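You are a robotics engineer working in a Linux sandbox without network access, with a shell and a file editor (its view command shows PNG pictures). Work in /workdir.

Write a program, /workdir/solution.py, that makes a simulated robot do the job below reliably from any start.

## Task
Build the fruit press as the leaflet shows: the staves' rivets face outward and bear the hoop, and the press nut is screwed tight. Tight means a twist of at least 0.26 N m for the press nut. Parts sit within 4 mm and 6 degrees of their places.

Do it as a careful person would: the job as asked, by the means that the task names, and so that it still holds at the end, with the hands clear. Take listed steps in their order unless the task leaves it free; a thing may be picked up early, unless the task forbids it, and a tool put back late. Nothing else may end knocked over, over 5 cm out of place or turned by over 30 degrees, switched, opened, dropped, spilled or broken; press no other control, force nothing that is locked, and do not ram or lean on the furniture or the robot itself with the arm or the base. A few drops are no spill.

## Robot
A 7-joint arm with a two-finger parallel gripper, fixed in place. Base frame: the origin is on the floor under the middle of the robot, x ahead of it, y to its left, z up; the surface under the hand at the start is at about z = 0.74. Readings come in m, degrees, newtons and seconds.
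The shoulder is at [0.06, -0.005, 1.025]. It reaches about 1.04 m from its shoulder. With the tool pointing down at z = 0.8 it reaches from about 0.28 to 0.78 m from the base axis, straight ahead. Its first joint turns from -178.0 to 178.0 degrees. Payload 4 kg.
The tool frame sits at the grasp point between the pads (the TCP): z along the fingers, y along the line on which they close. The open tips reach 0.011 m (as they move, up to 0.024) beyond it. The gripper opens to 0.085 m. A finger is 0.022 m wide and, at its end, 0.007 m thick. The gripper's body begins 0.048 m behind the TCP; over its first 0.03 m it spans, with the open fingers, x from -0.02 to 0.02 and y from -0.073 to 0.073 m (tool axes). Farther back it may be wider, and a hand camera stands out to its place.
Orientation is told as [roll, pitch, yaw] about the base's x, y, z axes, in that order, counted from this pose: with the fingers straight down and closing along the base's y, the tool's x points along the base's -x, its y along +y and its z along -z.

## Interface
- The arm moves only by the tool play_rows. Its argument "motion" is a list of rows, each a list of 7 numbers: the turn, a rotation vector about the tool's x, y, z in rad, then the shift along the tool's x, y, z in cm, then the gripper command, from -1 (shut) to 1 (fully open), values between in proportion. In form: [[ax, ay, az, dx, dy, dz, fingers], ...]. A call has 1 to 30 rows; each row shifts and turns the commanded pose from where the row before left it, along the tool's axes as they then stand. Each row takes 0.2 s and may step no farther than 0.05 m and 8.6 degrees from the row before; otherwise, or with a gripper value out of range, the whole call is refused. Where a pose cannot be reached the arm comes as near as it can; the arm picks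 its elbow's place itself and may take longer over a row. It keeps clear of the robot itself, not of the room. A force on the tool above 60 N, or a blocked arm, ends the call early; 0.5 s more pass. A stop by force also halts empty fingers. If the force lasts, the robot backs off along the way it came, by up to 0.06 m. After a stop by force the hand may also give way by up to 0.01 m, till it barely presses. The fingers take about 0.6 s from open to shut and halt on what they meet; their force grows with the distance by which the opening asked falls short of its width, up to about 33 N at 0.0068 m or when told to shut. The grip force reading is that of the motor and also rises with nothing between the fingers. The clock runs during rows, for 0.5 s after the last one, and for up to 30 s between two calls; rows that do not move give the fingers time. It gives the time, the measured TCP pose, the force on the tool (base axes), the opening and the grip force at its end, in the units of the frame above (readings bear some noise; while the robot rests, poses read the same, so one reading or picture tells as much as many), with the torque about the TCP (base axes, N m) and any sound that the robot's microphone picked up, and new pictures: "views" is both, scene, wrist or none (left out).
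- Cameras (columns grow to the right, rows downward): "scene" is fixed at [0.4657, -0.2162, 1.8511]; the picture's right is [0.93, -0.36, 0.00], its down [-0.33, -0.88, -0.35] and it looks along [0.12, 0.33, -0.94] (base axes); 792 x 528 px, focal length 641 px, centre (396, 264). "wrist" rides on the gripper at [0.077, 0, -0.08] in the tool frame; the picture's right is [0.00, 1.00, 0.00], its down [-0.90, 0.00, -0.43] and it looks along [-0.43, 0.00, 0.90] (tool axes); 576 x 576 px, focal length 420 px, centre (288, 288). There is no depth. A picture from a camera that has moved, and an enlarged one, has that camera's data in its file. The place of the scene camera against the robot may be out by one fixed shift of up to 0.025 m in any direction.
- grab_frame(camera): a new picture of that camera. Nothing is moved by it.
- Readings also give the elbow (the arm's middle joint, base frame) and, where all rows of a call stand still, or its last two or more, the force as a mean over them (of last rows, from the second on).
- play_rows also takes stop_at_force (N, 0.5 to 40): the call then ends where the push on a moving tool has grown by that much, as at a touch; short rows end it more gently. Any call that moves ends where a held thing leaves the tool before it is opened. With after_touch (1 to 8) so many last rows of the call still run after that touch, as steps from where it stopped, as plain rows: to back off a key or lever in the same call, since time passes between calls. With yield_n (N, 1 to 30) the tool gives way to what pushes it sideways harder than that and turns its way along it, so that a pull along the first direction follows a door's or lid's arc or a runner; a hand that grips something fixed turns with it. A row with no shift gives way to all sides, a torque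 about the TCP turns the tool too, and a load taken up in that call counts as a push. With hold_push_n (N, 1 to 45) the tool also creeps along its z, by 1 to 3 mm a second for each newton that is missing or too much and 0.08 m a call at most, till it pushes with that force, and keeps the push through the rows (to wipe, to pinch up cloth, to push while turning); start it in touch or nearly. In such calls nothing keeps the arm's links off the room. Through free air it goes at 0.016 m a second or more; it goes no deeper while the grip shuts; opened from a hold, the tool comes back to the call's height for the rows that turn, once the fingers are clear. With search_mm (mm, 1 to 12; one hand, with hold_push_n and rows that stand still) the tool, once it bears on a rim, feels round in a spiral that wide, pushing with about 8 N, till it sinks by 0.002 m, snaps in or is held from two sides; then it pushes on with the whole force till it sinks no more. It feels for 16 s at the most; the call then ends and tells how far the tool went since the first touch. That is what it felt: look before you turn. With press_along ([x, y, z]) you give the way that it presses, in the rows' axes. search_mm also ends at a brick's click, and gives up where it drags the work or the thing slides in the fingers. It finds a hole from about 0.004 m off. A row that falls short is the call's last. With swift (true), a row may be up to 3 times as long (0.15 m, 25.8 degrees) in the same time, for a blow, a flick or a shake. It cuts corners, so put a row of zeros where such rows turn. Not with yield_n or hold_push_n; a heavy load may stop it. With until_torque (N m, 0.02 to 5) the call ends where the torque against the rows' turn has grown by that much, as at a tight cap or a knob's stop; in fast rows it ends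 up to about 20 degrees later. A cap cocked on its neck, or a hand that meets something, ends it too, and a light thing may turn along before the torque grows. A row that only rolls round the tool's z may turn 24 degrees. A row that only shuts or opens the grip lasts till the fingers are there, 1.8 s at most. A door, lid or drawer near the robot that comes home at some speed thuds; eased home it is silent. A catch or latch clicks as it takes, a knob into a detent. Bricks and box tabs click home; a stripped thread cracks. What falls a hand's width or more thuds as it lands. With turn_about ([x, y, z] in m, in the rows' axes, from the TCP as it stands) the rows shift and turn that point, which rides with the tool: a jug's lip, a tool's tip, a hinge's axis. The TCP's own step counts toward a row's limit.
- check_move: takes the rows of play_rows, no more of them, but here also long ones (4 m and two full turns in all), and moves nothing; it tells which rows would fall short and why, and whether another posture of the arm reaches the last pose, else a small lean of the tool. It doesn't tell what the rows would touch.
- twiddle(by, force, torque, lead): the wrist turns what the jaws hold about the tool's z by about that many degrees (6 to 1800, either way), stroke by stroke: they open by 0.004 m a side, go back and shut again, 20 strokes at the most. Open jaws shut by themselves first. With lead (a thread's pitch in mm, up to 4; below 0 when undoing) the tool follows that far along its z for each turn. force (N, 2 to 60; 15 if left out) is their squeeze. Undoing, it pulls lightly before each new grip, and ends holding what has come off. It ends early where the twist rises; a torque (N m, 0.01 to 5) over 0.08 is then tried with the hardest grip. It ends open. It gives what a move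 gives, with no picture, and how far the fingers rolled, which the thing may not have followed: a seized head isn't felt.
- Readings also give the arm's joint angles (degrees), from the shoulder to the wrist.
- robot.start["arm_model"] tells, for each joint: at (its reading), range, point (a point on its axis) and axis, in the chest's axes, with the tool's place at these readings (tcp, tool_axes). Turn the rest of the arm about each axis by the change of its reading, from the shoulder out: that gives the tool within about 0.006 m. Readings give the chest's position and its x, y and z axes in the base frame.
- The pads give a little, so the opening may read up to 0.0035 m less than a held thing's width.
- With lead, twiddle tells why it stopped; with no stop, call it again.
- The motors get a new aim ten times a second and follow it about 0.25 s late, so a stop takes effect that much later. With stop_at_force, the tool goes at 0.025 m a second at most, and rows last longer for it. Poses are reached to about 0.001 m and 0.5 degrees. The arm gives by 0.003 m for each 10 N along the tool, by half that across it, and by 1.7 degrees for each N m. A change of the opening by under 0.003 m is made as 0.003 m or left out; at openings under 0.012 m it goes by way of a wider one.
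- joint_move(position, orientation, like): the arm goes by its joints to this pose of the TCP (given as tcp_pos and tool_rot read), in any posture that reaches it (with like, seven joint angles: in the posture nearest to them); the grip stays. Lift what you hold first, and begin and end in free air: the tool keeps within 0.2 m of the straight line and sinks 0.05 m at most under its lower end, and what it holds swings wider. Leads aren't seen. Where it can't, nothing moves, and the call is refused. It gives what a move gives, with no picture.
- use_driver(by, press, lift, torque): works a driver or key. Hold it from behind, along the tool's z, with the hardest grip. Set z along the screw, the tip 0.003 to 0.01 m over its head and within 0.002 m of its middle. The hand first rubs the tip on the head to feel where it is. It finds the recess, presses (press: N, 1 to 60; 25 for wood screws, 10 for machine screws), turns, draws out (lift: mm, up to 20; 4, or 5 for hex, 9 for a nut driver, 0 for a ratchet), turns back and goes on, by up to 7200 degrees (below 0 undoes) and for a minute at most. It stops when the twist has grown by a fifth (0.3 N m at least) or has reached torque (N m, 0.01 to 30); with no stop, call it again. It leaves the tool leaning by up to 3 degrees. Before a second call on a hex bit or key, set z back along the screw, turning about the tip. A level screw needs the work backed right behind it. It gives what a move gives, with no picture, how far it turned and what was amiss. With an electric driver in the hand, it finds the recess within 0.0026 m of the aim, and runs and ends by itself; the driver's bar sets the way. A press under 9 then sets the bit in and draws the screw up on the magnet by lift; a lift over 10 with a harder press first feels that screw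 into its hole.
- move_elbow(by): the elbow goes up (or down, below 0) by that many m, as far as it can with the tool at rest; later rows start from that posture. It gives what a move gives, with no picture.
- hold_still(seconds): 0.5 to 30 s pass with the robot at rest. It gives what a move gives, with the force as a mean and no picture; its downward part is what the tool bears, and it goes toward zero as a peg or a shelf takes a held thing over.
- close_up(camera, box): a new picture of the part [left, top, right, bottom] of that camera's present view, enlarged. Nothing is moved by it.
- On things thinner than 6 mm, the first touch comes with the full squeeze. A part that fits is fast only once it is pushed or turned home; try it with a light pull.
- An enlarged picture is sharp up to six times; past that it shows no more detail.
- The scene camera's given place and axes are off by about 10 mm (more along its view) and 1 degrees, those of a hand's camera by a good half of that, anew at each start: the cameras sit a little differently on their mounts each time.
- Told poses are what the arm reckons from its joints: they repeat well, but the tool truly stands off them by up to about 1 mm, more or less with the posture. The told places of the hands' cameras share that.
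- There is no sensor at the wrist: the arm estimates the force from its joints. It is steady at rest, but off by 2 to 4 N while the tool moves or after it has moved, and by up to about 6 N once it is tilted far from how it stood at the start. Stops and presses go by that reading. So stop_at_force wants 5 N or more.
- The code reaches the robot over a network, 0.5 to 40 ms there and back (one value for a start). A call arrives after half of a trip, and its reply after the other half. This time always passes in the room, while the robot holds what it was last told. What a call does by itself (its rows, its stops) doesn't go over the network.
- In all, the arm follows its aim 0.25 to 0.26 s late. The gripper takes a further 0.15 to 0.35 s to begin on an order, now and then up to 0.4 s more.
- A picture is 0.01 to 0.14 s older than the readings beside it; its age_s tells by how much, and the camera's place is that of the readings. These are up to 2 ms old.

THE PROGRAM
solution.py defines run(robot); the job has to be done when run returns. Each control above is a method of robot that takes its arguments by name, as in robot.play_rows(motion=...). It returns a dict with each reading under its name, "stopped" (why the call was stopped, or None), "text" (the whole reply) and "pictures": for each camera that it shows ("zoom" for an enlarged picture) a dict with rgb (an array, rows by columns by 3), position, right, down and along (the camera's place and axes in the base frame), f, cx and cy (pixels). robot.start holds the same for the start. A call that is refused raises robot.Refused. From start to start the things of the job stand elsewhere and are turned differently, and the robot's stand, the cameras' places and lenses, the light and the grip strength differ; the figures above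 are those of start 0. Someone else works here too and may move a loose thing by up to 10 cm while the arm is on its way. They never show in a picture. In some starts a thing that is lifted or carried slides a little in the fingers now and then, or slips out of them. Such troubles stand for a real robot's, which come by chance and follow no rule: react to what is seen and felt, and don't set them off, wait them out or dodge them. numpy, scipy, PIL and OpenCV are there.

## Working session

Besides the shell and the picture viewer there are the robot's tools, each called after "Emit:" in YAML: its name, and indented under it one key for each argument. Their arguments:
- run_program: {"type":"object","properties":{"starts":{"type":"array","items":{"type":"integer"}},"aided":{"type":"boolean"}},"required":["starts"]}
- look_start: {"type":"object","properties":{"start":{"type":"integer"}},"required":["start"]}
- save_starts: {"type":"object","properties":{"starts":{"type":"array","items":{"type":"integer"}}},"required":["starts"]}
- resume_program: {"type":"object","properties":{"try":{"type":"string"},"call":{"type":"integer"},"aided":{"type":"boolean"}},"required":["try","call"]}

Start 0 reads:
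clock: 0.0
tcp_pos: [0.424, 0.1795, 1.0295]
tool_rot: [0.1, -0.1, -0.1]
wrist_force: [-0.1, 0.1, 0.0]
moment: [-0.05, 0.03, 0.03]
width: 0.0852
finger_force: 0.1
joint angles: [-2.0, 18.3, -37.9, 91.9, 11.6, 73.7, 142.1]
elbow: [0.1881, -0.011, 1.425]
chest position: [0.0001, 0.0, 1.0247]
chest axes: [[1.0, -0.0002, 0.0], [0.0002, 1.0, 0.0], [0.0, 0.0, 1.0]]
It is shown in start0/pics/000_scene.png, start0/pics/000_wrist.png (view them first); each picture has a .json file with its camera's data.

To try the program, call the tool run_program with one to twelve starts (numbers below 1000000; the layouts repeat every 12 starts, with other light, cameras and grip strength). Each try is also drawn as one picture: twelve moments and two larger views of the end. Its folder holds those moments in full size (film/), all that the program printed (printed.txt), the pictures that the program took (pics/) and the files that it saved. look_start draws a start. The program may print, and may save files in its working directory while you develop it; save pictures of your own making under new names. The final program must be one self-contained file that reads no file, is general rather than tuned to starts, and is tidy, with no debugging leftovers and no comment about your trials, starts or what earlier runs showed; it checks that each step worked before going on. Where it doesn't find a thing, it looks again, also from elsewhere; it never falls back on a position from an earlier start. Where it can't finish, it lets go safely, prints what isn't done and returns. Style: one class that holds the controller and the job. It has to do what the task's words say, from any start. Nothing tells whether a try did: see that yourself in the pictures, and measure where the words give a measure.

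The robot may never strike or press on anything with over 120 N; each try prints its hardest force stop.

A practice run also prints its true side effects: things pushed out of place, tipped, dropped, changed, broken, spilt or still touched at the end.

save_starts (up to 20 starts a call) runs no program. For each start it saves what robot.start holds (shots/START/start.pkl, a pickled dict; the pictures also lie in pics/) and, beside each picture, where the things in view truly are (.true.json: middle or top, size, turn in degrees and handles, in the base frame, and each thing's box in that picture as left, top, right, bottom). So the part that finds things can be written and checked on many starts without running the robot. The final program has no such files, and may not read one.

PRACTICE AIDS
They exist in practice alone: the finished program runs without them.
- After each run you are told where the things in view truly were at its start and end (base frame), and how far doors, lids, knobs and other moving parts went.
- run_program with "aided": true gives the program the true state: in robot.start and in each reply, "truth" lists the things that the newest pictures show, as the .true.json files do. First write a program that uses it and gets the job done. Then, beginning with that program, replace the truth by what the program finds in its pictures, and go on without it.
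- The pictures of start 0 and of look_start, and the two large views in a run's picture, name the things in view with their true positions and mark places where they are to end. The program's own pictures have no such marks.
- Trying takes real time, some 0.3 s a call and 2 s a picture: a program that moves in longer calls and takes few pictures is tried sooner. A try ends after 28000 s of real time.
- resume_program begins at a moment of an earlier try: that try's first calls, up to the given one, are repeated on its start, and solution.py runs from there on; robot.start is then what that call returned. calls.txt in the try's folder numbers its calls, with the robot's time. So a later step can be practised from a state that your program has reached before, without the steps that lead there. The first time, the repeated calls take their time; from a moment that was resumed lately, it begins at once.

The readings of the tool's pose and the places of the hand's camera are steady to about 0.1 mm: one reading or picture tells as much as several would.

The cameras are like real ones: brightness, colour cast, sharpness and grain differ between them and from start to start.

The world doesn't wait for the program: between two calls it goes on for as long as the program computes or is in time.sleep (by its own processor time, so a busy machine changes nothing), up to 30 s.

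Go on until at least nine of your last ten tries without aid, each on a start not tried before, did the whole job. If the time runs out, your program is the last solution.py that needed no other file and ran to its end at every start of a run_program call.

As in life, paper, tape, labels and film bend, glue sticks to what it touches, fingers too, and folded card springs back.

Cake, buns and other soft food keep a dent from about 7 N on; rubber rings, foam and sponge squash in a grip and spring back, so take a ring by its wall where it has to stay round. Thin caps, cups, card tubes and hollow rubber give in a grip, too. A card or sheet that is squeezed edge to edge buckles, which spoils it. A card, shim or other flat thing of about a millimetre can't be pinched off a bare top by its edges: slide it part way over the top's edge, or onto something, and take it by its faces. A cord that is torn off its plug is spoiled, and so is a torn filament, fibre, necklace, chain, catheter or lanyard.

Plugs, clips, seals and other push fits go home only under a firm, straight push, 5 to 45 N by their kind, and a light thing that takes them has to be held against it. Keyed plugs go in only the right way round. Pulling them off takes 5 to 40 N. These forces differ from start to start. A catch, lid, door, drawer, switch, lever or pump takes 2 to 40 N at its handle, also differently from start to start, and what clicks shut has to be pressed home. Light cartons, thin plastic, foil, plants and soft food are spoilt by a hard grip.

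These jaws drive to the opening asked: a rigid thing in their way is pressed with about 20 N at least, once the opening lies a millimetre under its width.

```bash
cd /workdir; ls -laR . | head -50; cat start0/pics/*.json; nproc; free -g; python3 --version
```

```text
.:
total 16
drwxr-xr-x  4 agent agent 4096 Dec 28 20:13 .
drwxr-xr-x 22 root  root  4096 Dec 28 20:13 ..
drwxr-xr-x  2 agent agent 4096 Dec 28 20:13 pics
drwxr-xr-x  3 agent agent 4096 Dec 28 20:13 start0

./pics:
total 8
drwxr-xr-x 2 agent agent 4096 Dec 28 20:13 .
drwxr-xr-x 4 agent agent 4096 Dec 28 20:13 ..

./start0:
total 12
drwxr-xr-x 3 agent agent 4096 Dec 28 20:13 .
drwxr-xr-x 4 agent agent 4096 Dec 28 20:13 ..
drwxr-xr-x 2 agent agent 4096 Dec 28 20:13 pics

./start0/pics:
total 1060
drwxr-xr-x 2 agent agent   4096 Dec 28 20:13 .
drwxr-xr-x 3 agent agent   4096 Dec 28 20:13 ..
-rw-r--r-- 1 agent agent    199 Jan  1  1970 000_scene.json
-rw-r--r-- 1 agent agent 576366 Jan  1  1970 000_scene.png
-rw-r--r-- 1 agent agent    195 Jan  1  1970 000_wrist.json
-rw-r--r-- 1 agent agent 491082 Jan  1  1970 000_wrist.png
{"position": [0.4657, -0.2162, 1.8511], "right": [0.9342, -0.3566, 0.0], "down": [-0.3342, -0.8756, -0.3487], "along": [0.1244, 0.3258, -0.9372], "f": 641.4, "cx": 396.0, "cy": 264.0, "age_s": 0.129}{"position": [0.3464, 0.1784, 1.1099], "right": [0.0019, 1.0, 0.0006], "down": [0.9012, -0.002, 0.4334], "along": [0.4334, -0.0002, -0.9012], "f": 420.5, "cx": 288.0, "cy": 288.0, "age_s": 0.119}2
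               total        used        free      shared  buff/cache   available
Mem:               3           0           3           0           0           3
Swap:              0           0           0
Python 3.13.15
```

View /workdir/start0/pics/000_scene.png

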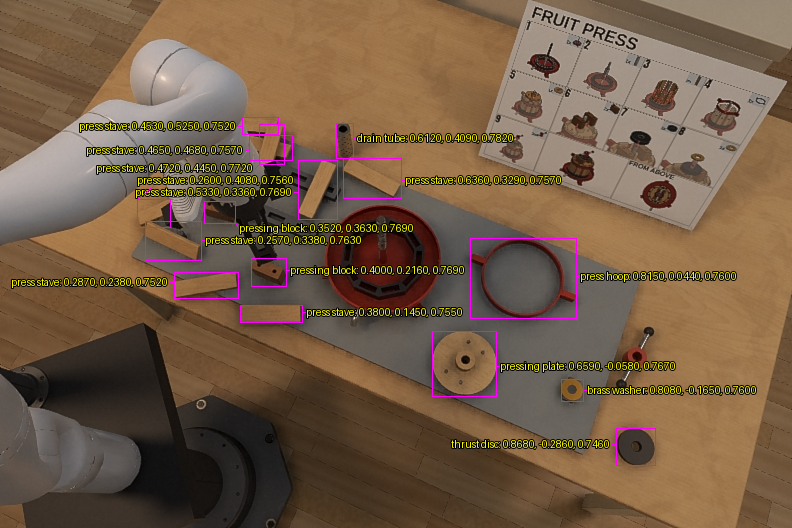

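View /workdir/start0/pics/000_wrist.png

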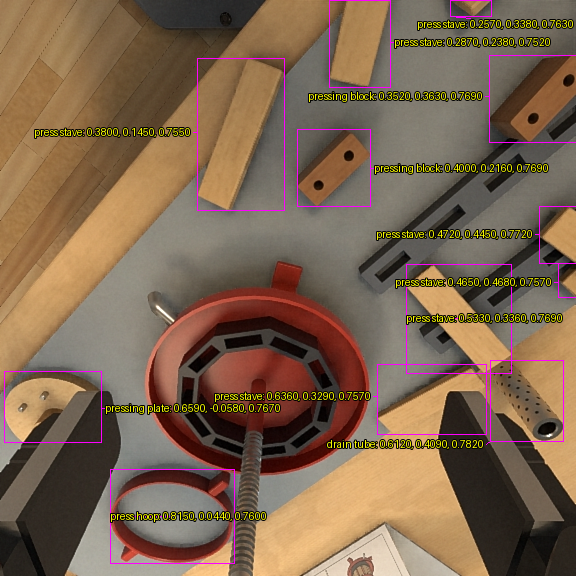

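Emit:
save_starts:
  starts: [0,1,2,3,4,5,6,7,8,9,10,11]

```text
shots/0: start.pkl, pics/000_scene.true.json, pics/000_wrist.true.json
shots/1: start.pkl, pics/000_scene.true.json, pics/000_wrist.true.json
shots/2: start.pkl, pics/000_scene.true.json, pics/000_wrist.true.json
shots/3: start.pkl, pics/000_scene.true.json, pics/000_wrist.true.json
shots/4: start.pkl, pics/000_scene.true.json, pics/000_wrist.true.json
shots/5: start.pkl, pics/000_scene.true.json, pics/000_wrist.true.json
shots/6: start.pkl, pics/000_scene.true.json, pics/000_wrist.true.json
shots/7: start.pkl, pics/000_scene.true.json, pics/000_wrist.true.json
shots/8: start.pkl, pics/000_scene.true.json, pics/000_wrist.true.json
shots/9: start.pkl, pics/000_scene.true.json, pics/000_wrist.true.json
shots/10: start.pkl, pics/000_scene.true.json, pics/000_wrist.true.json
shots/11: start.pkl, pics/000_scene.true.json, pics/000_wrist.true.json
```

Emit:
look_start:
  start: 1

```text
clock: 0.0
tcp_pos: [0.4602, -0.0146, 1.1137]
tool_rot: [0.0, -0.1, -0.1]
wrist_force: [-0.2, 0.2, 0.4]
moment: [-0.04, -0.05, -0.01]
width: 0.0853
finger_force: 0.0
joint angles: [125.7, -40.2, 79.5, 82.3, 40.6, 102.5, 141.1]
elbow: [0.2241, -0.21, 1.3501]
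chest position: [0.0003, -0.0001, 1.0248]
chest axes: [[1.0, -0.0002, 0.0], [0.0002, 1.0, 0.0], [0.0, 0.0, 1.0]]
pictures: runs/002_start1/pics/000_scene.png, runs/002_start1/pics/000_wrist.png
```

```bash
cd /workdir; ls -R shots/0; cat shots/0/pics/000_scene.true.json; python3 -c "
import pickle
s=pickle.load(open('shots/0/start.pkl','rb'))
for k,v in s.items():
    if k!='pictures': print(k,':',v)
print({k:{a:(b if a!='rgb' else b.shape) for a,b in v.items()} for k,v in s['pictures'].items()})
"; pip list 2>/dev/null
```

```text
shots/0:
pics
start.pkl

shots/0/pics:
000_scene.json
000_scene.png
000_scene.true.json
000_wrist.json
000_wrist.png
000_wrist.true.json
{"time_s": 0.0, "things": [{"name": "press stave", "centre": [0.38, 0.145, 0.755], "size": [0.03, 0.015, 0.11], "yaw": 70.0, "tilt": 81, "foot_top_z": [0.734, 0.777], "box": [240, 305, 302, 322]}, {"name": "press stave", "centre": [0.533, 0.336, 0.769], "size": [0.03, 0.015, 0.11], "yaw": 134.0, "tilt": 77, "foot_top_z": [0.749, 0.79], "box": [298, 160, 337, 219]}, {"name": "press stave", "centre": [0.453, 0.525, 0.752], "size": [0.03, 0.015, 0.11], "yaw": 63.0, "tilt": 90, "foot_top_z": [0.745, 0.76], "box": [242, 117, 278, 134]}, {"name": "press stave", "centre": [0.257, 0.338, 0.763], "size": [0.03, 0.015, 0.11], "yaw": 43.0, "tilt": 90, "foot_top_z": [0.747, 0.779], "box": [145, 221, 201, 260]}, {"name": "press stave", "centre": [0.636, 0.329, 0.757], "size": [0.03, 0.015, 0.11], "yaw": -140.0, "tilt": 85, "foot_top_z": [0.745, 0.769], "box": [343, 158, 401, 198]}, {"name": "press stave", "centre": [0.472, 0.445, 0.772], "size": [0.03, 0.015, 0.11], "yaw": 147.0, "tilt": 85, "foot_top_z": [0.759, 0.784], "box": [259, 124, 284, 164]}, {"name": "press stave", "centre": [0.26, 0.408, 0.756], "size": [0.03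, 0.015, 0.11], "yaw": 89.0, "tilt": 82, "foot_top_z": [0.738, 0.773], "box": [137, 199, 170, 227]}, {"name": "press stave", "centre": [0.287, 0.238, 0.752], "size": [0.03, 0.015, 0.11], "yaw": -101.0, "tilt": 90, "foot_top_z": [0.745, 0.76], "box": [174, 272, 238, 298]}, {"name": "press stave", "centre": [0.465, 0.468, 0.757], "size": [0.03, 0.015, 0.11], "yaw": 51.0, "tilt": 85, "foot_top_z": [0.745, 0.769], "box": [249, 135, 292, 160]}, {"name": "pressing block", "centre": [0.352, 0.363, 0.769], "size": [0.054, 0.022, 0.036], "yaw": -37.0, "tilt": 0, "foot_top_z": [0.751, 0.787], "box": [204, 201, 235, 223]}, {"name": "pressing block", "centre": [0.4, 0.216, 0.769], "size": [0.054, 0.022, 0.036], "yaw": -45.0, "tilt": 0, "foot_top_z": [0.751, 0.787], "box": [251, 258, 286, 286]}, {"name": "drain tube", "centre": [0.612, 0.409, 0.782], "size": [0.026, 0.026, 0.085], "yaw": 68.0, "tilt": 0, "foot_top_z": [0.74, 0.825], "box": [336, 123, 353, 158]}, {"name": "press hoop", "centre": [0.815, 0.044, 0.76], "size": [0.196, 0.144, 0.018], "yaw": -45.0, "tilt": 0, "foot_top_z": [0.751, 0.769], "box": [470, 238, 576, 318]}, {"name": "pressing plate", "centre": [0.659, -0.058, 0.767], "size": [0.108, 0.108, 0.032], "yaw": -59.0, "tilt": 0, "foot_top_z": [0.751, 0.783], "box": [432, 331, 496, 396]}, {"name": "thrust disc", "centre": [0.868, -0.286, 0.746], "size": [0.058, 0.058, 0.012], "yaw": -64.0, "tilt": 0, "foot_top_z": [0.74, 0.752], "box": [616, 428, 655, 465]}, {"name": "brass washer", "centre": [0.808, -0.165, 0.76], "size": [0.036, 0.036, 0.003], "yaw": -45.0, "tilt": 0, "foot_top_z": [0.759, 0.762], "box": [561, 379, 583, 401]}]}stopped : None
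text : clock: 0.0
tcp_pos: [0.424, 0.1795, 1.0295]
tool_rot: [0.1, -0.1, -0.1]
wrist_force: [-0.1, 0.1, 0.0]
moment: [-0.05, 0.03, 0.03]
width: 0.0852
finger_force: 0.1
joint angles: [-2.0, 18.3, -37.9, 91.9, 11.6, 73.7, 142.1]
elbow: [0.1881, -0.011, 1.425]
chest position: [0.0001, 0.0, 1.0247]
chest axes: [[1.0, -0.0002, 0.0], [0.0002, 1.0, 0.0], [0.0, 0.0, 1.0]]
clock : 0.0
tcp_pos : [0.424, 0.1795, 1.0295]
tool_rot : [0.1, -0.1, -0.1]
wrist_force : [-0.1, 0.1, 0.0]
moment : [-0.05, 0.03, 0.03]
width : 0.0852
finger_force : 0.1
joint angles : [-2.0, 18.3, -37.9, 91.9, 11.6, 73.7, 142.1]
elbow : [0.1881, -0.011, 1.425]
chest position : [0.0001, 0.0, 1.0247]
chest axes : [[1.0, -0.0002, 0.0], [0.0002, 1.0, 0.0], [0.0, 0.0, 1.0]]
arm_model : {'at': [-2.02, 18.35, -37.94, 91.88, 11.65, 73.65, 142.09], 'range': [[-175.0, 175.0], [-126.0, 126.0], [-175.0, 175.0], [2.0, 145.0], [-175.0, 175.0], [-117.0, 117.0], [-175.0, 175.0]], 'point': [[0.06, 0.0, -0.1284], [0.0598, -0.0054, 0.0], [0.1258, -0.0141, 0.1997], [0.1884, -0.0113, 0.4006], [0.3431, 0.1165, 0.3436], [0.4234, 0.1789, 0.3141], [0.4236, 0.1793, 0.1466]], 'axis': [[0.0, 0.0, 1.0], [0.0353, 0.9994, 0.0], [-0.3146, 0.0111, -0.9492], [-0.5554, 0.8087, 0.1936], [-0.7591, -0.5881, 0.2792], [-0.6125, 0.7904, -0.0003], [-0.002, -0.0012, 1.0]], 'slides': [False, False, False, False, False, False, False], 'tcp': [0.4239, 0.1794, 0.0046], 'tool_axes': [[-1.0, 0.0024, -0.002], [0.0024, 1.0, 0.0012], [0.002, 0.0012, -1.0]]}
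{'scene': {'position': array([ 0.4657, -0.2162,  1.8511]), 'right': array([ 0.9342, -0.3566,  0.    ]), 'down': array([-0.3342, -0.8756, -0.3487]), 'along': array([ 0.1244,  0.3258, -0.9372]), 'f': 641.4, 'cx': 396.0, 'cy': 264.0, 'age_s': 0.129, 'rgb': (528, 792, 3)}, 'wrist': {'position': array([0.3464, 0.1784, 1.1099]), 'right': array([1.9e-03, 1.0e+00, 6.0e-04]), 'down': array([ 0.9012, -0.002 ,  0.4334]), 'along': array([ 4.334e-01, -2.000e-04, -9.012e-01]), 'f': 420.5, 'cx': 288.0, 'cy': 288.0, 'age_s': 0.119, 'rgb': (576, 576, 3)}}
```

View /workdir/runs/002_start1/pics/000_scene.png

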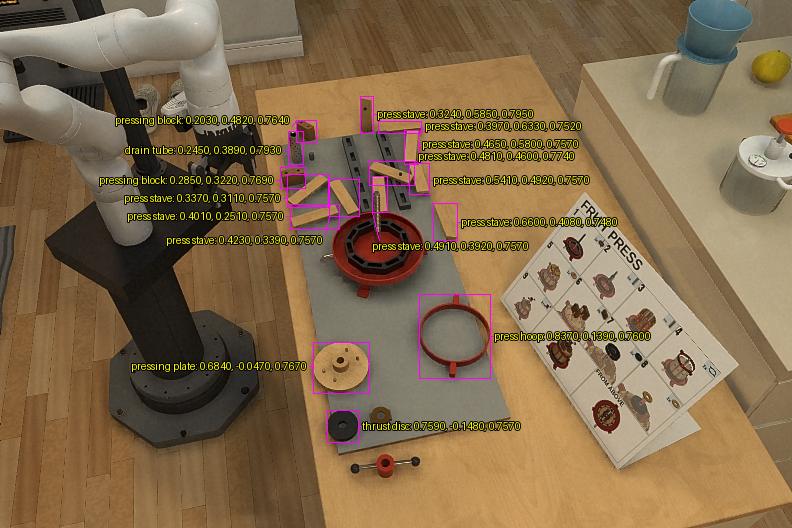

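```bash
cd /workdir; mkdir -p tmp; python3 -c "
from PIL import Image
for g in range(3):
    im=Image.new('RGB',(792*2,528*2))
    for i in range(4):
        im.paste(Image.open(f'shots/{g*4+i}/pics/000_scene.png'),((i%2)*792,(i//2)*528))
    im.save(f'tmp/scenes{g}.png')
"
python3 - <<'E'
import json,pickle
for s in range(12):
    st=pickle.load(open(f'/workdir/shots/{s}/start.pkl','rb'))
    print('==',s,st['tcp_pos'],st['tool_rot'],st['chest position'],st['pictures']['scene']['position'],st['pictures']['scene']['f'],st['pictures']['wrist']['f'])
    seen={}
    for c in ('scene','wrist'):
        for t in json.load(open(f'/workdir/shots/{s}/pics/000_{c}.true.json'))['things']:
            seen[(t['name'],tuple(t['centre']))]=t
    for k in sorted(seen):
        t=seen[k]; print('  ',t['name'],t['centre'],t['size'],t['yaw'],t['tilt'],t['foot_top_z'], {a:b for a,b in t.items() if a not in ('name','centre','size','yaw','tilt','foot_top_z','box')} or '')
E
```

```text
== 0 [0.424, 0.1795, 1.0295] [0.1, -0.1, -0.1] [0.0001, 0.0, 1.0247] [ 0.4657 -0.2162  1.8511] 641.4 420.5
   brass washer [0.808, -0.165, 0.76] [0.036, 0.036, 0.003] -45.0 0 [0.759, 0.762] 
   drain tube [0.612, 0.409, 0.782] [0.026, 0.026, 0.085] 68.0 0 [0.74, 0.825] 
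   press hoop [0.815, 0.044, 0.76] [0.196, 0.144, 0.018] -45.0 0 [0.751, 0.769] 
   press stave [0.257, 0.338, 0.763] [0.03, 0.015, 0.11] 43.0 90 [0.747, 0.779] 
   press stave [0.26, 0.408, 0.756] [0.03, 0.015, 0.11] 89.0 82 [0.738, 0.773] 
   press stave [0.287, 0.238, 0.752] [0.03, 0.015, 0.11] -101.0 90 [0.745, 0.76] 
   press stave [0.38, 0.145, 0.755] [0.03, 0.015, 0.11] 70.0 81 [0.734, 0.777] 
   press stave [0.453, 0.525, 0.752] [0.03, 0.015, 0.11] 63.0 90 [0.745, 0.76] 
   press stave [0.465, 0.468, 0.757] [0.03, 0.015, 0.11] 51.0 85 [0.745, 0.769] 
   press stave [0.472, 0.445, 0.772] [0.03, 0.015, 0.11] 147.0 85 [0.759, 0.784] 
   press stave [0.533, 0.336, 0.769] [0.03, 0.015, 0.11] 134.0 77 [0.749, 0.79] 
   press stave [0.636, 0.329, 0.757] [0.03, 0.015, 0.11] -140.0 85 [0.745, 0.769] 
   pressing block [0.352, 0.363, 0.769] [0.054, 0.022, 0.036] -37.0 0 [0.751, 0.787] 
   pressing block [0.4, 0.216, 0.769] [0.054, 0.022, 0.036] -45.0 0 [0.751, 0.787] 
   pressing plate [0.659, -0.058, 0.767] [0.108, 0.108, 0.032] -59.0 0 [0.751, 0.783] 
   thrust disc [0.868, -0.286, 0.746] [0.058, 0.058, 0.012] -64.0 0 [0.74, 0.752] 
== 1 [0.4602, -0.0146, 1.1137] [0.0, -0.1, -0.1] [0.0003, -0.0001, 1.0248] [ 1.1403 -0.5821  1.9451] 690.7 420.5
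   drain tube [0.245, 0.389, 0.793] [0.026, 0.026, 0.085] -60.0 0 [0.751, 0.836] 
   press hoop [0.837, 0.139, 0.76] [0.196, 0.144, 0.018] 117.0 0 [0.751, 0.769] 
   press stave [0.324, 0.585, 0.795] [0.03, 0.015, 0.11] 13.0 0 [0.74, 0.85] 
   press stave [0.337, 0.311, 0.757] [0.03, 0.015, 0.11] 169.0 85 [0.744, 0.769] 
   press stave [0.397, 0.633, 0.752] [0.03, 0.015, 0.11] 131.0 90 [0.745, 0.76] 
   press stave [0.401, 0.251, 0.757] [0.03, 0.015, 0.11] 142.0 85 [0.744, 0.769] 
   press stave [0.423, 0.339, 0.757] [0.03, 0.015, 0.11] -120.0 85 [0.745, 0.769] 
   press stave [0.465, 0.58, 0.757] [0.03, 0.015, 0.11] -153.0 85 [0.745, 0.769] 
   press stave [0.481, 0.46, 0.774] [0.03, 0.015, 0.11] -86.0 90 [0.767, 0.782] 
   press stave [0.491, 0.392, 0.757] [0.03, 0.015, 0.11] -143.0 85 [0.745, 0.769] 
   press stave [0.541, 0.492, 0.757] [0.03, 0.015, 0.11] 42.0 85 [0.745, 0.769] 
   press stave [0.66, 0.408, 0.748] [0.03, 0.015, 0.11] 46.0 90 [0.735, 0.762] 
   pressing block [0.203, 0.482, 0.764] [0.054, 0.022, 0.036] 165.0 12 [0.74, 0.787] 
   pressing block [0.285, 0.322, 0.769] [0.054, 0.022, 0.036] -130.0 0 [0.751, 0.787] 
   pressing plate [0.684, -0.047, 0.767] [0.108, 0.108, 0.032] -9.0 0 [0.751, 0.783] 
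   thrust disc [0.759, -0.148, 0.757] [0.058, 0.058, 0.012] 151.0 0 [0.751, 0.763] 
== 2 [0.4177, 0.1918, 1.0488] [0.0, 0.0, 0.0] [0.0002, 0.0001, 1.0249] [0.0509 0.302  2.1538] 645.5 420.5
   drain tube [0.633, 0.435, 0.793] [0.026, 0.026, 0.085] 64.0 0 [0.751, 0.836] 
   press hoop [0.651, -0.228, 0.76] [0.196, 0.144, 0.018] -77.0 0 [0.751, 0.769] 
   press stave [0.392, 0.452, 0.755] [0.03, 0.015, 0.11] 178.0 90 [0.74, 0.77] 
   press stave [0.429, 0.363, 0.755] [0.03, 0.015, 0.11] 92.0 80 [0.738, 0.772] 
   press stave [0.458, 0.323, 0.757] [0.03, 0.015, 0.11] -97.0 85 [0.745, 0.769] 
   press stave [0.462, 0.482, 0.795] [0.03, 0.015, 0.11] -25.0 0 [0.74, 0.85] 
   press stave [0.48, 0.427, 0.757] [0.03, 0.015, 0.11] 89.0 85 [0.745, 0.769] 
   press stave [0.549, 0.186, 0.757] [0.03, 0.015, 0.11] -172.0 85 [0.745, 0.769] 
   press stave [0.74, 0.397, 0.752] [0.03, 0.015, 0.11] 147.0 90 [0.745, 0.76] 
   press stave [0.756, 0.154, 0.754] [0.03, 0.015, 0.11] -45.0 77 [0.734, 0.773] 
   press stave [0.774, 0.19, 0.761] [0.03, 0.015, 0.11] -134.0 91 [0.749, 0.772] 
   press stave [0.801, 0.321, 0.746] [0.03, 0.015, 0.11] 88.0 85 [0.734, 0.758] 
   pressing block [0.378, 0.053, 0.751] [0.054, 0.022, 0.036] -135.0 90 [0.74, 0.762] 
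   pressing block [0.471, 0.259, 0.769] [0.054, 0.022, 0.036] -167.0 0 [0.751, 0.787] 
   pressing plate [0.455, -0.205, 0.767] [0.108, 0.108, 0.032] -146.0 0 [0.751, 0.783] 
   thrust disc [0.479, -0.472, 0.746] [0.058, 0.058, 0.012] -100.0 0 [0.74, 0.752] 
== 3 [0.117, 0.3574, 1.0862] [-0.1, 0.0, -0.1] [0.0001, -0.0002, 1.0248] [ 0.3367 -0.0916  2.2392] 725.3 420.5
   drain tube [0.422, 0.583, 0.793] [0.026, 0.026, 0.085] 166.0 0 [0.751, 0.836] 
   press hoop [0.745, 0.186, 0.76] [0.196, 0.144, 0.018] -45.0 0 [0.751, 0.769] 
   press stave [0.123, 0.52, 0.754] [0.03, 0.015, 0.11] -4.0 77 [0.734, 0.773] 
   press stave [0.198, 0.66, 0.795] [0.03, 0.015, 0.11] -126.0 0 [0.74, 0.85] 
   press stave [0.199, 0.426, 0.757] [0.03, 0.015, 0.11] -151.0 85 [0.745, 0.769] 
   press stave [0.256, 0.688, 0.795] [0.03, 0.015, 0.11] -140.0 0 [0.74, 0.85] 
   press stave [0.273, 0.609, 0.756] [0.03, 0.015, 0.11] 67.0 84 [0.742, 0.77] 
   press stave [0.319, 0.448, 0.757] [0.03, 0.015, 0.11] -121.0 85 [0.745, 0.769] 
   press stave [0.323, 0.366, 0.757] [0.03, 0.015, 0.11] -156.0 85 [0.745, 0.769] 
   press stave [0.44, 0.44, 0.757] [0.03, 0.015, 0.11] -136.0 85 [0.745, 0.769] 
   press stave [0.51, 0.521, 0.757] [0.03, 0.015, 0.11] -126.0 85 [0.745, 0.769] 
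   press stave [0.565, 0.526, 0.795] [0.03, 0.015, 0.11] 128.0 0 [0.74, 0.85] 
   pressing block [0.279, 0.322, 0.769] [0.054, 0.022, 0.036] 127.0 0 [0.751, 0.787] 
   pressing block [0.407, 0.68, 0.758] [0.054, 0.022, 0.036] -26.0 0 [0.74, 0.776] 
   pressing plate [0.601, 0.106, 0.767] [0.108, 0.108, 0.032] -45.0 0 [0.751, 0.783] 
   thrust disc [0.858, 0.049, 0.757] [0.058, 0.058, 0.012] 174.0 0 [0.751, 0.763] 
== 4 [0.36, 0.2864, 1.1028] [0.0, 0.0, 0.0] [0.0001, -0.0, 1.0247] [ 0.3227 -0.1596  1.9471] 625.4 420.5
   drain tube [0.604, 0.403, 0.782] [0.026, 0.026, 0.085] 159.0 0 [0.74, 0.825] 
   press hoop [0.707, -0.276, 0.76] [0.196, 0.144, 0.018] -89.0 0 [0.751, 0.769] 
   press stave [0.395, 0.183, 0.795] [0.03, 0.015, 0.11] -130.0 0 [0.74, 0.85] 
   press stave [0.417, 0.331, 0.752] [0.03, 0.015, 0.11] -46.0 90 [0.745, 0.76] 
   press stave [0.428, 0.128, 0.752] [0.03, 0.015, 0.11] -101.0 90 [0.745, 0.76] 
   press stave [0.438, 0.238, 0.757] [0.03, 0.015, 0.11] 167.0 85 [0.745, 0.769] 
   press stave [0.509, 0.099, 0.762] [0.03, 0.015, 0.11] 173.0 90 [0.751, 0.774] 
   press stave [0.509, 0.226, 0.757] [0.03, 0.015, 0.11] -112.0 85 [0.745, 0.769] 
   press stave [0.581, 0.12, 0.773] [0.03, 0.015, 0.11] 106.0 69 [0.745, 0.801] 
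   press stave [0.616, 0.302, 0.757] [0.03, 0.015, 0.11] 1.0 85 [0.745, 0.769] 
   press stave [0.658, 0.345, 0.784] [0.03, 0.015, 0.11] -98.0 73 [0.761, 0.808] 
   press stave [0.71, 0.391, 0.795] [0.03, 0.015, 0.11] 10.0 0 [0.74, 0.85] 
   pressing block [0.393, -0.106, 0.758] [0.054, 0.022, 0.036] -85.0 0 [0.74, 0.776] 
   pressing block [0.72, 0.343, 0.769] [0.054, 0.022, 0.036] -2.0 0 [0.751, 0.787] 
   pressing plate [0.5, -0.25, 0.767] [0.108, 0.108, 0.032] -90.0 0 [0.751, 0.783] 
   thrust disc [0.508, -0.571, 0.746] [0.058, 0.058, 0.012] 146.0 0 [0.74, 0.752] 
== 5 [0.5206, 0.1559, 1.0937] [0.0, 0.0, 0.0] [-0.0, 0.0002, 1.0248] [ 0.1715 -0.346   1.9016] 581.0 420.5
   drain tube [0.481, -0.066, 0.782] [0.026, 0.026, 0.085] -32.0 0 [0.74, 0.825] 
   press hoop [0.413, -0.573, 0.76] [0.196, 0.144, 0.018] 65.0 0 [0.751, 0.769] 
   press stave [0.56, -0.095, 0.757] [0.03, 0.015, 0.11] 89.0 85 [0.745, 0.769] 
   press stave [0.631, -0.131, 0.757] [0.03, 0.015, 0.11] 118.0 85 [0.745, 0.769] 
   press stave [0.697, -0.043, 0.757] [0.03, 0.015, 0.11] -87.0 85 [0.745, 0.769] 
   press stave [0.72, -0.296, 0.757] [0.03, 0.015, 0.11] -58.0 85 [0.745, 0.769] 
   press stave [0.742, -0.021, 0.806] [0.03, 0.015, 0.11] -11.0 0 [0.751, 0.861] 
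   press stave [0.755, -0.143, 0.766] [0.03, 0.015, 0.11] 151.0 90 [0.751, 0.782] 
   press stave [0.792, 0.031, 0.748] [0.03, 0.015, 0.11] 41.0 89 [0.734, 0.762] 
   press stave [0.807, -0.249, 0.754] [0.03, 0.015, 0.11] -163.0 77 [0.734, 0.774] 
   press stave [0.808, -0.113, 0.772] [0.03, 0.015, 0.11] 174.0 79 [0.751, 0.793] 
   press stave [0.853, -0.292, 0.752] [0.03, 0.015, 0.11] 159.0 90 [0.74, 0.764] 
   pressing block [0.588, -0.052, 0.769] [0.054, 0.022, 0.036] 134.0 0 [0.751, 0.787] 
   pressing block [0.647, 0.024, 0.769] [0.054, 0.022, 0.036] 57.0 0 [0.751, 0.787] 
   pressing plate [0.279, -0.358, 0.767] [0.108, 0.108, 0.032] -39.0 0 [0.751, 0.783] 
   thrust disc [0.148, -0.407, 0.752] [0.058, 0.058, 0.012] -174.0 14 [0.736, 0.767] 
== 6 [0.4784, -0.0627, 1.1127] [0.0, 0.0, 0.1] [-0.0, -0.0001, 1.0248] [ 0.0593 -0.2914  1.9002] 607.2 420.5
   drain tube [0.722, -0.052, 0.753] [0.026, 0.026, 0.085] 131.0 90 [0.735, 0.771] 
   press hoop [0.257, -0.603, 0.76] [0.196, 0.144, 0.018] -135.0 0 [0.751, 0.769] 
   press stave [0.359, -0.143, 0.752] [0.03, 0.015, 0.11] 48.0 73 [0.729, 0.775] 
   press stave [0.42, -0.242, 0.766] [0.03, 0.015, 0.11] 7.0 90 [0.751, 0.781] 
   press stave [0.443, -0.503, 0.756] [0.03, 0.015, 0.11] -123.0 83 [0.741, 0.77] 
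   press stave [0.485, -0.173, 0.757] [0.03, 0.015, 0.11] -85.0 85 [0.745, 0.769] 
   press stave [0.527, -0.294, 0.757] [0.03, 0.015, 0.11] -61.0 85 [0.745, 0.769] 
   press stave [0.528, -0.07, 0.757] [0.03, 0.015, 0.11] -2.0 85 [0.745, 0.769] 
   press stave [0.607, -0.401, 0.795] [0.03, 0.015, 0.11] 60.0 0 [0.74, 0.85] 
   press stave [0.626, -0.185, 0.757] [0.03, 0.015, 0.11] -47.0 85 [0.745, 0.769] 
   press stave [0.672, 0.08, 0.747] [0.03, 0.015, 0.11] -31.0 90 [0.74, 0.755] 
   press stave [0.813, -0.107, 0.746] [0.03, 0.015, 0.11] 139.0 85 [0.734, 0.758] 
   pressing block [0.437, -0.114, 0.769] [0.054, 0.022, 0.036] 85.0 0 [0.751, 0.787] 
   pressing block [0.713, -0.318, 0.751] [0.054, 0.022, 0.036] 18.0 90 [0.74, 0.762] 
   pressing plate [-0.036, -0.645, 0.762] [0.108, 0.108, 0.032] 44.0 7 [0.74, 0.784] 
   thrust disc [0.035, -0.469, 0.754] [0.058, 0.058, 0.012] 165.0 17 [0.737, 0.772] 
== 7 [0.4598, 0.0149, 1.105] [0.0, 0.0, -0.1] [-0.0, 0.0001, 1.0247] [0.4239 0.0176 1.936 ] 712.3 420.5
   drain tube [0.265, 0.555, 0.793] [0.026, 0.026, 0.085] 120.0 0 [0.751, 0.836] 
   press hoop [0.745, 0.257, 0.76] [0.196, 0.144, 0.018] -45.0 0 [0.751, 0.769] 
   press stave [0.13, 0.509, 0.795] [0.03, 0.015, 0.11] 115.0 0 [0.74, 0.85] 
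   press stave [0.196, 0.679, 0.795] [0.03, 0.015, 0.11] 38.0 0 [0.74, 0.85] 
   press stave [0.21, 0.468, 0.756] [0.03, 0.015, 0.11] 82.0 82 [0.738, 0.773] 
   press stave [0.257, 0.766, 0.795] [0.03, 0.015, 0.11] 59.0 0 [0.74, 0.85] 
   press stave [0.288, 0.438, 0.757] [0.03, 0.015, 0.11] -53.0 85 [0.745, 0.769] 
   press stave [0.325, 0.63, 0.806] [0.03, 0.015, 0.11] -23.0 0 [0.751, 0.861] 
   press stave [0.41, 0.591, 0.768] [0.03, 0.015, 0.11] 140.0 73 [0.745, 0.791] 
   press stave [0.475, 0.503, 0.758] [0.03, 0.015, 0.11] -120.0 90 [0.751, 0.766] 
   press stave [0.483, 0.652, 0.754] [0.03, 0.015, 0.11] -57.0 77 [0.734, 0.773] 
   press stave [0.52, 0.603, 0.752] [0.03, 0.015, 0.11] 97.0 90 [0.745, 0.76] 
   pressing block [0.156, 0.57, 0.769] [0.054, 0.022, 0.036] -144.0 0 [0.751, 0.787] 
   pressing block [0.44, 0.198, 0.766] [0.054, 0.022, 0.036] 41.0 18 [0.74, 0.791] 
   pressing plate [0.559, 0.144, 0.767] [0.108, 0.108, 0.032] 135.0 0 [0.751, 0.783] 
   thrust disc [0.638, 0.017, 0.757] [0.058, 0.058, 0.012] -67.0 22 [0.736, 0.777] 
== 8 [0.076, 0.4455, 1.0554] [0.0, 0.0, 0.0] [0.0, 0.0001, 1.0246] [0.2491 0.0371 1.8495] 642.5 420.5
   drain tube [0.284, 0.633, 0.782] [0.026, 0.026, 0.085] 164.0 0 [0.74, 0.825] 
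   press hoop [0.745, 0.115, 0.76] [0.196, 0.144, 0.018] -45.0 0 [0.751, 0.769] 
   press stave [0.133, 0.496, 0.795] [0.03, 0.015, 0.11] 101.0 0 [0.74, 0.85] 
   press stave [0.146, 0.352, 0.795] [0.03, 0.015, 0.11] -51.0 0 [0.74, 0.85] 
   press stave [0.177, 0.514, 0.795] [0.03, 0.015, 0.11] -109.0 0 [0.74, 0.85] 
   press stave [0.197, 0.563, 0.795] [0.03, 0.015, 0.11] 75.0 0 [0.74, 0.85] 
   press stave [0.219, 0.3, 0.755] [0.03, 0.015, 0.11] -166.0 79 [0.734, 0.776] 
   press stave [0.347, 0.656, 0.795] [0.03, 0.015, 0.11] 7.0 0 [0.74, 0.85] 
   press stave [0.433, 0.613, 0.748] [0.03, 0.015, 0.11] 85.0 89 [0.734, 0.762] 
   press stave [0.474, 0.471, 0.757] [0.03, 0.015, 0.11] -125.0 85 [0.745, 0.769] 
   press stave [0.486, 0.576, 0.746] [0.03, 0.015, 0.11] 92.0 85 [0.734, 0.758] 
   press stave [0.534, 0.485, 0.753] [0.03, 0.015, 0.11] -147.0 90 [0.74, 0.766] 
   pressing block [0.254, 0.241, 0.767] [0.054, 0.022, 0.036] -79.0 34 [0.74, 0.793] 
   pressing block [0.415, 0.079, 0.765] [0.054, 0.022, 0.036] 175.0 17 [0.74, 0.79] 
   pressing plate [0.601, 0.035, 0.767] [0.108, 0.108, 0.032] -45.0 0 [0.751, 0.783] 
   thrust disc [0.826, -0.192, 0.746] [0.058, 0.058, 0.012] 51.0 0 [0.74, 0.752] 
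== 9 [0.4374, 0.1468, 1.1316] [0.1, -0.1, 0.0] [0.0001, -0.0002, 1.0247] [0.3871 0.0891 1.9526] 625.5 420.5
   drain tube [0.186, 0.532, 0.793] [0.026, 0.026, 0.085] -137.0 0 [0.751, 0.836] 
   press hoop [0.745, 0.186, 0.76] [0.196, 0.144, 0.018] -45.0 0 [0.751, 0.769] 
   press stave [0.177, 0.563, 0.766] [0.03, 0.015, 0.11] 112.0 85 [0.746, 0.786] 
   press stave [0.201, 0.399, 0.752] [0.03, 0.015, 0.11] -48.0 90 [0.745, 0.76] 
   press stave [0.229, 0.382, 0.755] [0.03, 0.015, 0.11] 134.0 81 [0.739, 0.771] 
   press stave [0.299, 0.459, 0.758] [0.03, 0.015, 0.11] -156.0 87 [0.745, 0.771] 
   press stave [0.3, 0.47, 0.769] [0.03, 0.015, 0.11] 127.0 78 [0.75, 0.788] 
   press stave [0.3, 0.588, 0.757] [0.03, 0.015, 0.11] -134.0 85 [0.745, 0.769] 
   press stave [0.304, 0.292, 0.757] [0.03, 0.015, 0.11] 43.0 85 [0.745, 0.769] 
   press stave [0.318, 0.711, 0.754] [0.03, 0.015, 0.11] 64.0 77 [0.734, 0.773] 
   press stave [0.409, 0.406, 0.774] [0.03, 0.015, 0.11] -99.0 90 [0.767, 0.782] 
   press stave [0.593, 0.434, 0.758] [0.03, 0.015, 0.11] -158.0 88 [0.745, 0.772] 
   pressing block [0.16, 0.573, 0.758] [0.054, 0.022, 0.036] 58.0 0 [0.74, 0.776] 
   pressing block [0.533, 0.535, 0.766] [0.054, 0.022, 0.036] -122.0 19 [0.74, 0.793] 
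   pressing plate [0.601, 0.106, 0.767] [0.108, 0.108, 0.032] -45.0 0 [0.751, 0.783] 
   thrust disc [0.614, -0.048, 0.753] [0.058, 0.058, 0.012] -36.0 15 [0.739, 0.768] 
== 10 [0.4489, 0.1013, 1.0346] [-0.1, -0.1, 0.0] [-0.0001, -0.0001, 1.0249] [ 0.3625 -0.4269  1.8662] 611.2 420.5
   drain tube [0.588, 0.278, 0.793] [0.026, 0.026, 0.085] -60.0 0 [0.751, 0.836] 
   press hoop [0.696, -0.38, 0.76] [0.196, 0.144, 0.018] 89.0 0 [0.751, 0.769] 
   press stave [0.455, 0.051, 0.795] [0.03, 0.015, 0.11] 118.0 0 [0.74, 0.85] 
   press stave [0.495, 0.051, 0.757] [0.03, 0.015, 0.11] 12.0 85 [0.745, 0.769] 
   press stave [0.538, 0.116, 0.757] [0.03, 0.015, 0.11] 75.0 85 [0.745, 0.769] 
   press stave [0.542, 0.345, 0.795] [0.03, 0.015, 0.11] -54.0 0 [0.74, 0.85] 
   press stave [0.59, 0.028, 0.757] [0.03, 0.015, 0.11] 54.0 85 [0.745, 0.769] 
   press stave [0.672, 0.039, 0.757] [0.03, 0.015, 0.11] -11.0 85 [0.745, 0.769] 
   press stave [0.703, 0.362, 0.795] [0.03, 0.015, 0.11] -111.0 0 [0.74, 0.85] 
   press stave [0.727, 0.098, 0.768] [0.03, 0.015, 0.11] 62.0 90 [0.761, 0.776] 
   press stave [0.776, 0.123, 0.757] [0.03, 0.015, 0.11] -175.0 85 [0.745, 0.769] 
   press stave [0.82, 0.097, 0.795] [0.03, 0.015, 0.11] -105.0 0 [0.74, 0.85] 
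   pressing block [0.498, 0.195, 0.769] [0.054, 0.022, 0.036] -137.0 0 [0.751, 0.787] 
   pressing block [0.662, 0.336, 0.765] [0.054, 0.022, 0.036] 100.0 16 [0.74, 0.79] 
   pressing plate [0.55, -0.3, 0.767] [0.108, 0.108, 0.032] -90.0 0 [0.751, 0.783] 
   thrust disc [0.456, -0.442, 0.755] [0.058, 0.058, 0.012] 135.0 18 [0.736, 0.773] 
== 11 [0.4855, 0.244, 1.0477] [0.0, -0.1, 0.0] [0.0001, 0.0001, 1.0247] [0.2999 0.0313 1.8855] 685.5 420.5
   drain tube [0.345, 0.615, 0.793] [0.026, 0.026, 0.085] -106.0 0 [0.751, 0.836] 
   press hoop [0.603, 0.257, 0.76] [0.196, 0.144, 0.018] -45.0 0 [0.751, 0.769] 
   press stave [0.119, 0.734, 0.795] [0.03, 0.015, 0.11] -26.0 0 [0.74, 0.85] 
   press stave [0.148, 0.524, 0.757] [0.03, 0.015, 0.11] 59.0 85 [0.745, 0.769] 
   press stave [0.174, 0.369, 0.757] [0.03, 0.015, 0.11] 48.0 85 [0.745, 0.769] 
   press stave [0.286, 0.711, 0.751] [0.03, 0.015, 0.11] 115.0 97 [0.736, 0.766] 
   press stave [0.315, 0.441, 0.763] [0.03, 0.015, 0.11] -60.0 94 [0.751, 0.775] 
   press stave [0.324, 0.695, 0.795] [0.03, 0.015, 0.11] 55.0 0 [0.74, 0.85] 
   press stave [0.385, 0.558, 0.757] [0.03, 0.015, 0.11] -161.0 85 [0.745, 0.769] 
   press stave [0.388, 0.622, 0.795] [0.03, 0.015, 0.11] 25.0 0 [0.74, 0.85] 
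   press stave [0.461, 0.532, 0.751] [0.03, 0.015, 0.11] -177.0 97 [0.735, 0.767] 
   press stave [0.562, 0.459, 0.795] [0.03, 0.015, 0.11] 116.0 0 [0.74, 0.85] 
   pressing block [-0.008, 0.581, 0.769] [0.054, 0.022, 0.036] -113.0 0 [0.751, 0.787] 
   pressing block [0.043, 0.436, 0.751] [0.054, 0.022, 0.036] 115.0 90 [0.74, 0.762] 
   pressing plate [0.429, 0.165, 0.767] [0.108, 0.108, 0.032] -126.0 0 [0.751, 0.783] 
   thrust disc [0.474, 0.061, 0.757] [0.058, 0.058, 0.012] 44.0 0 [0.751, 0.763] 
```

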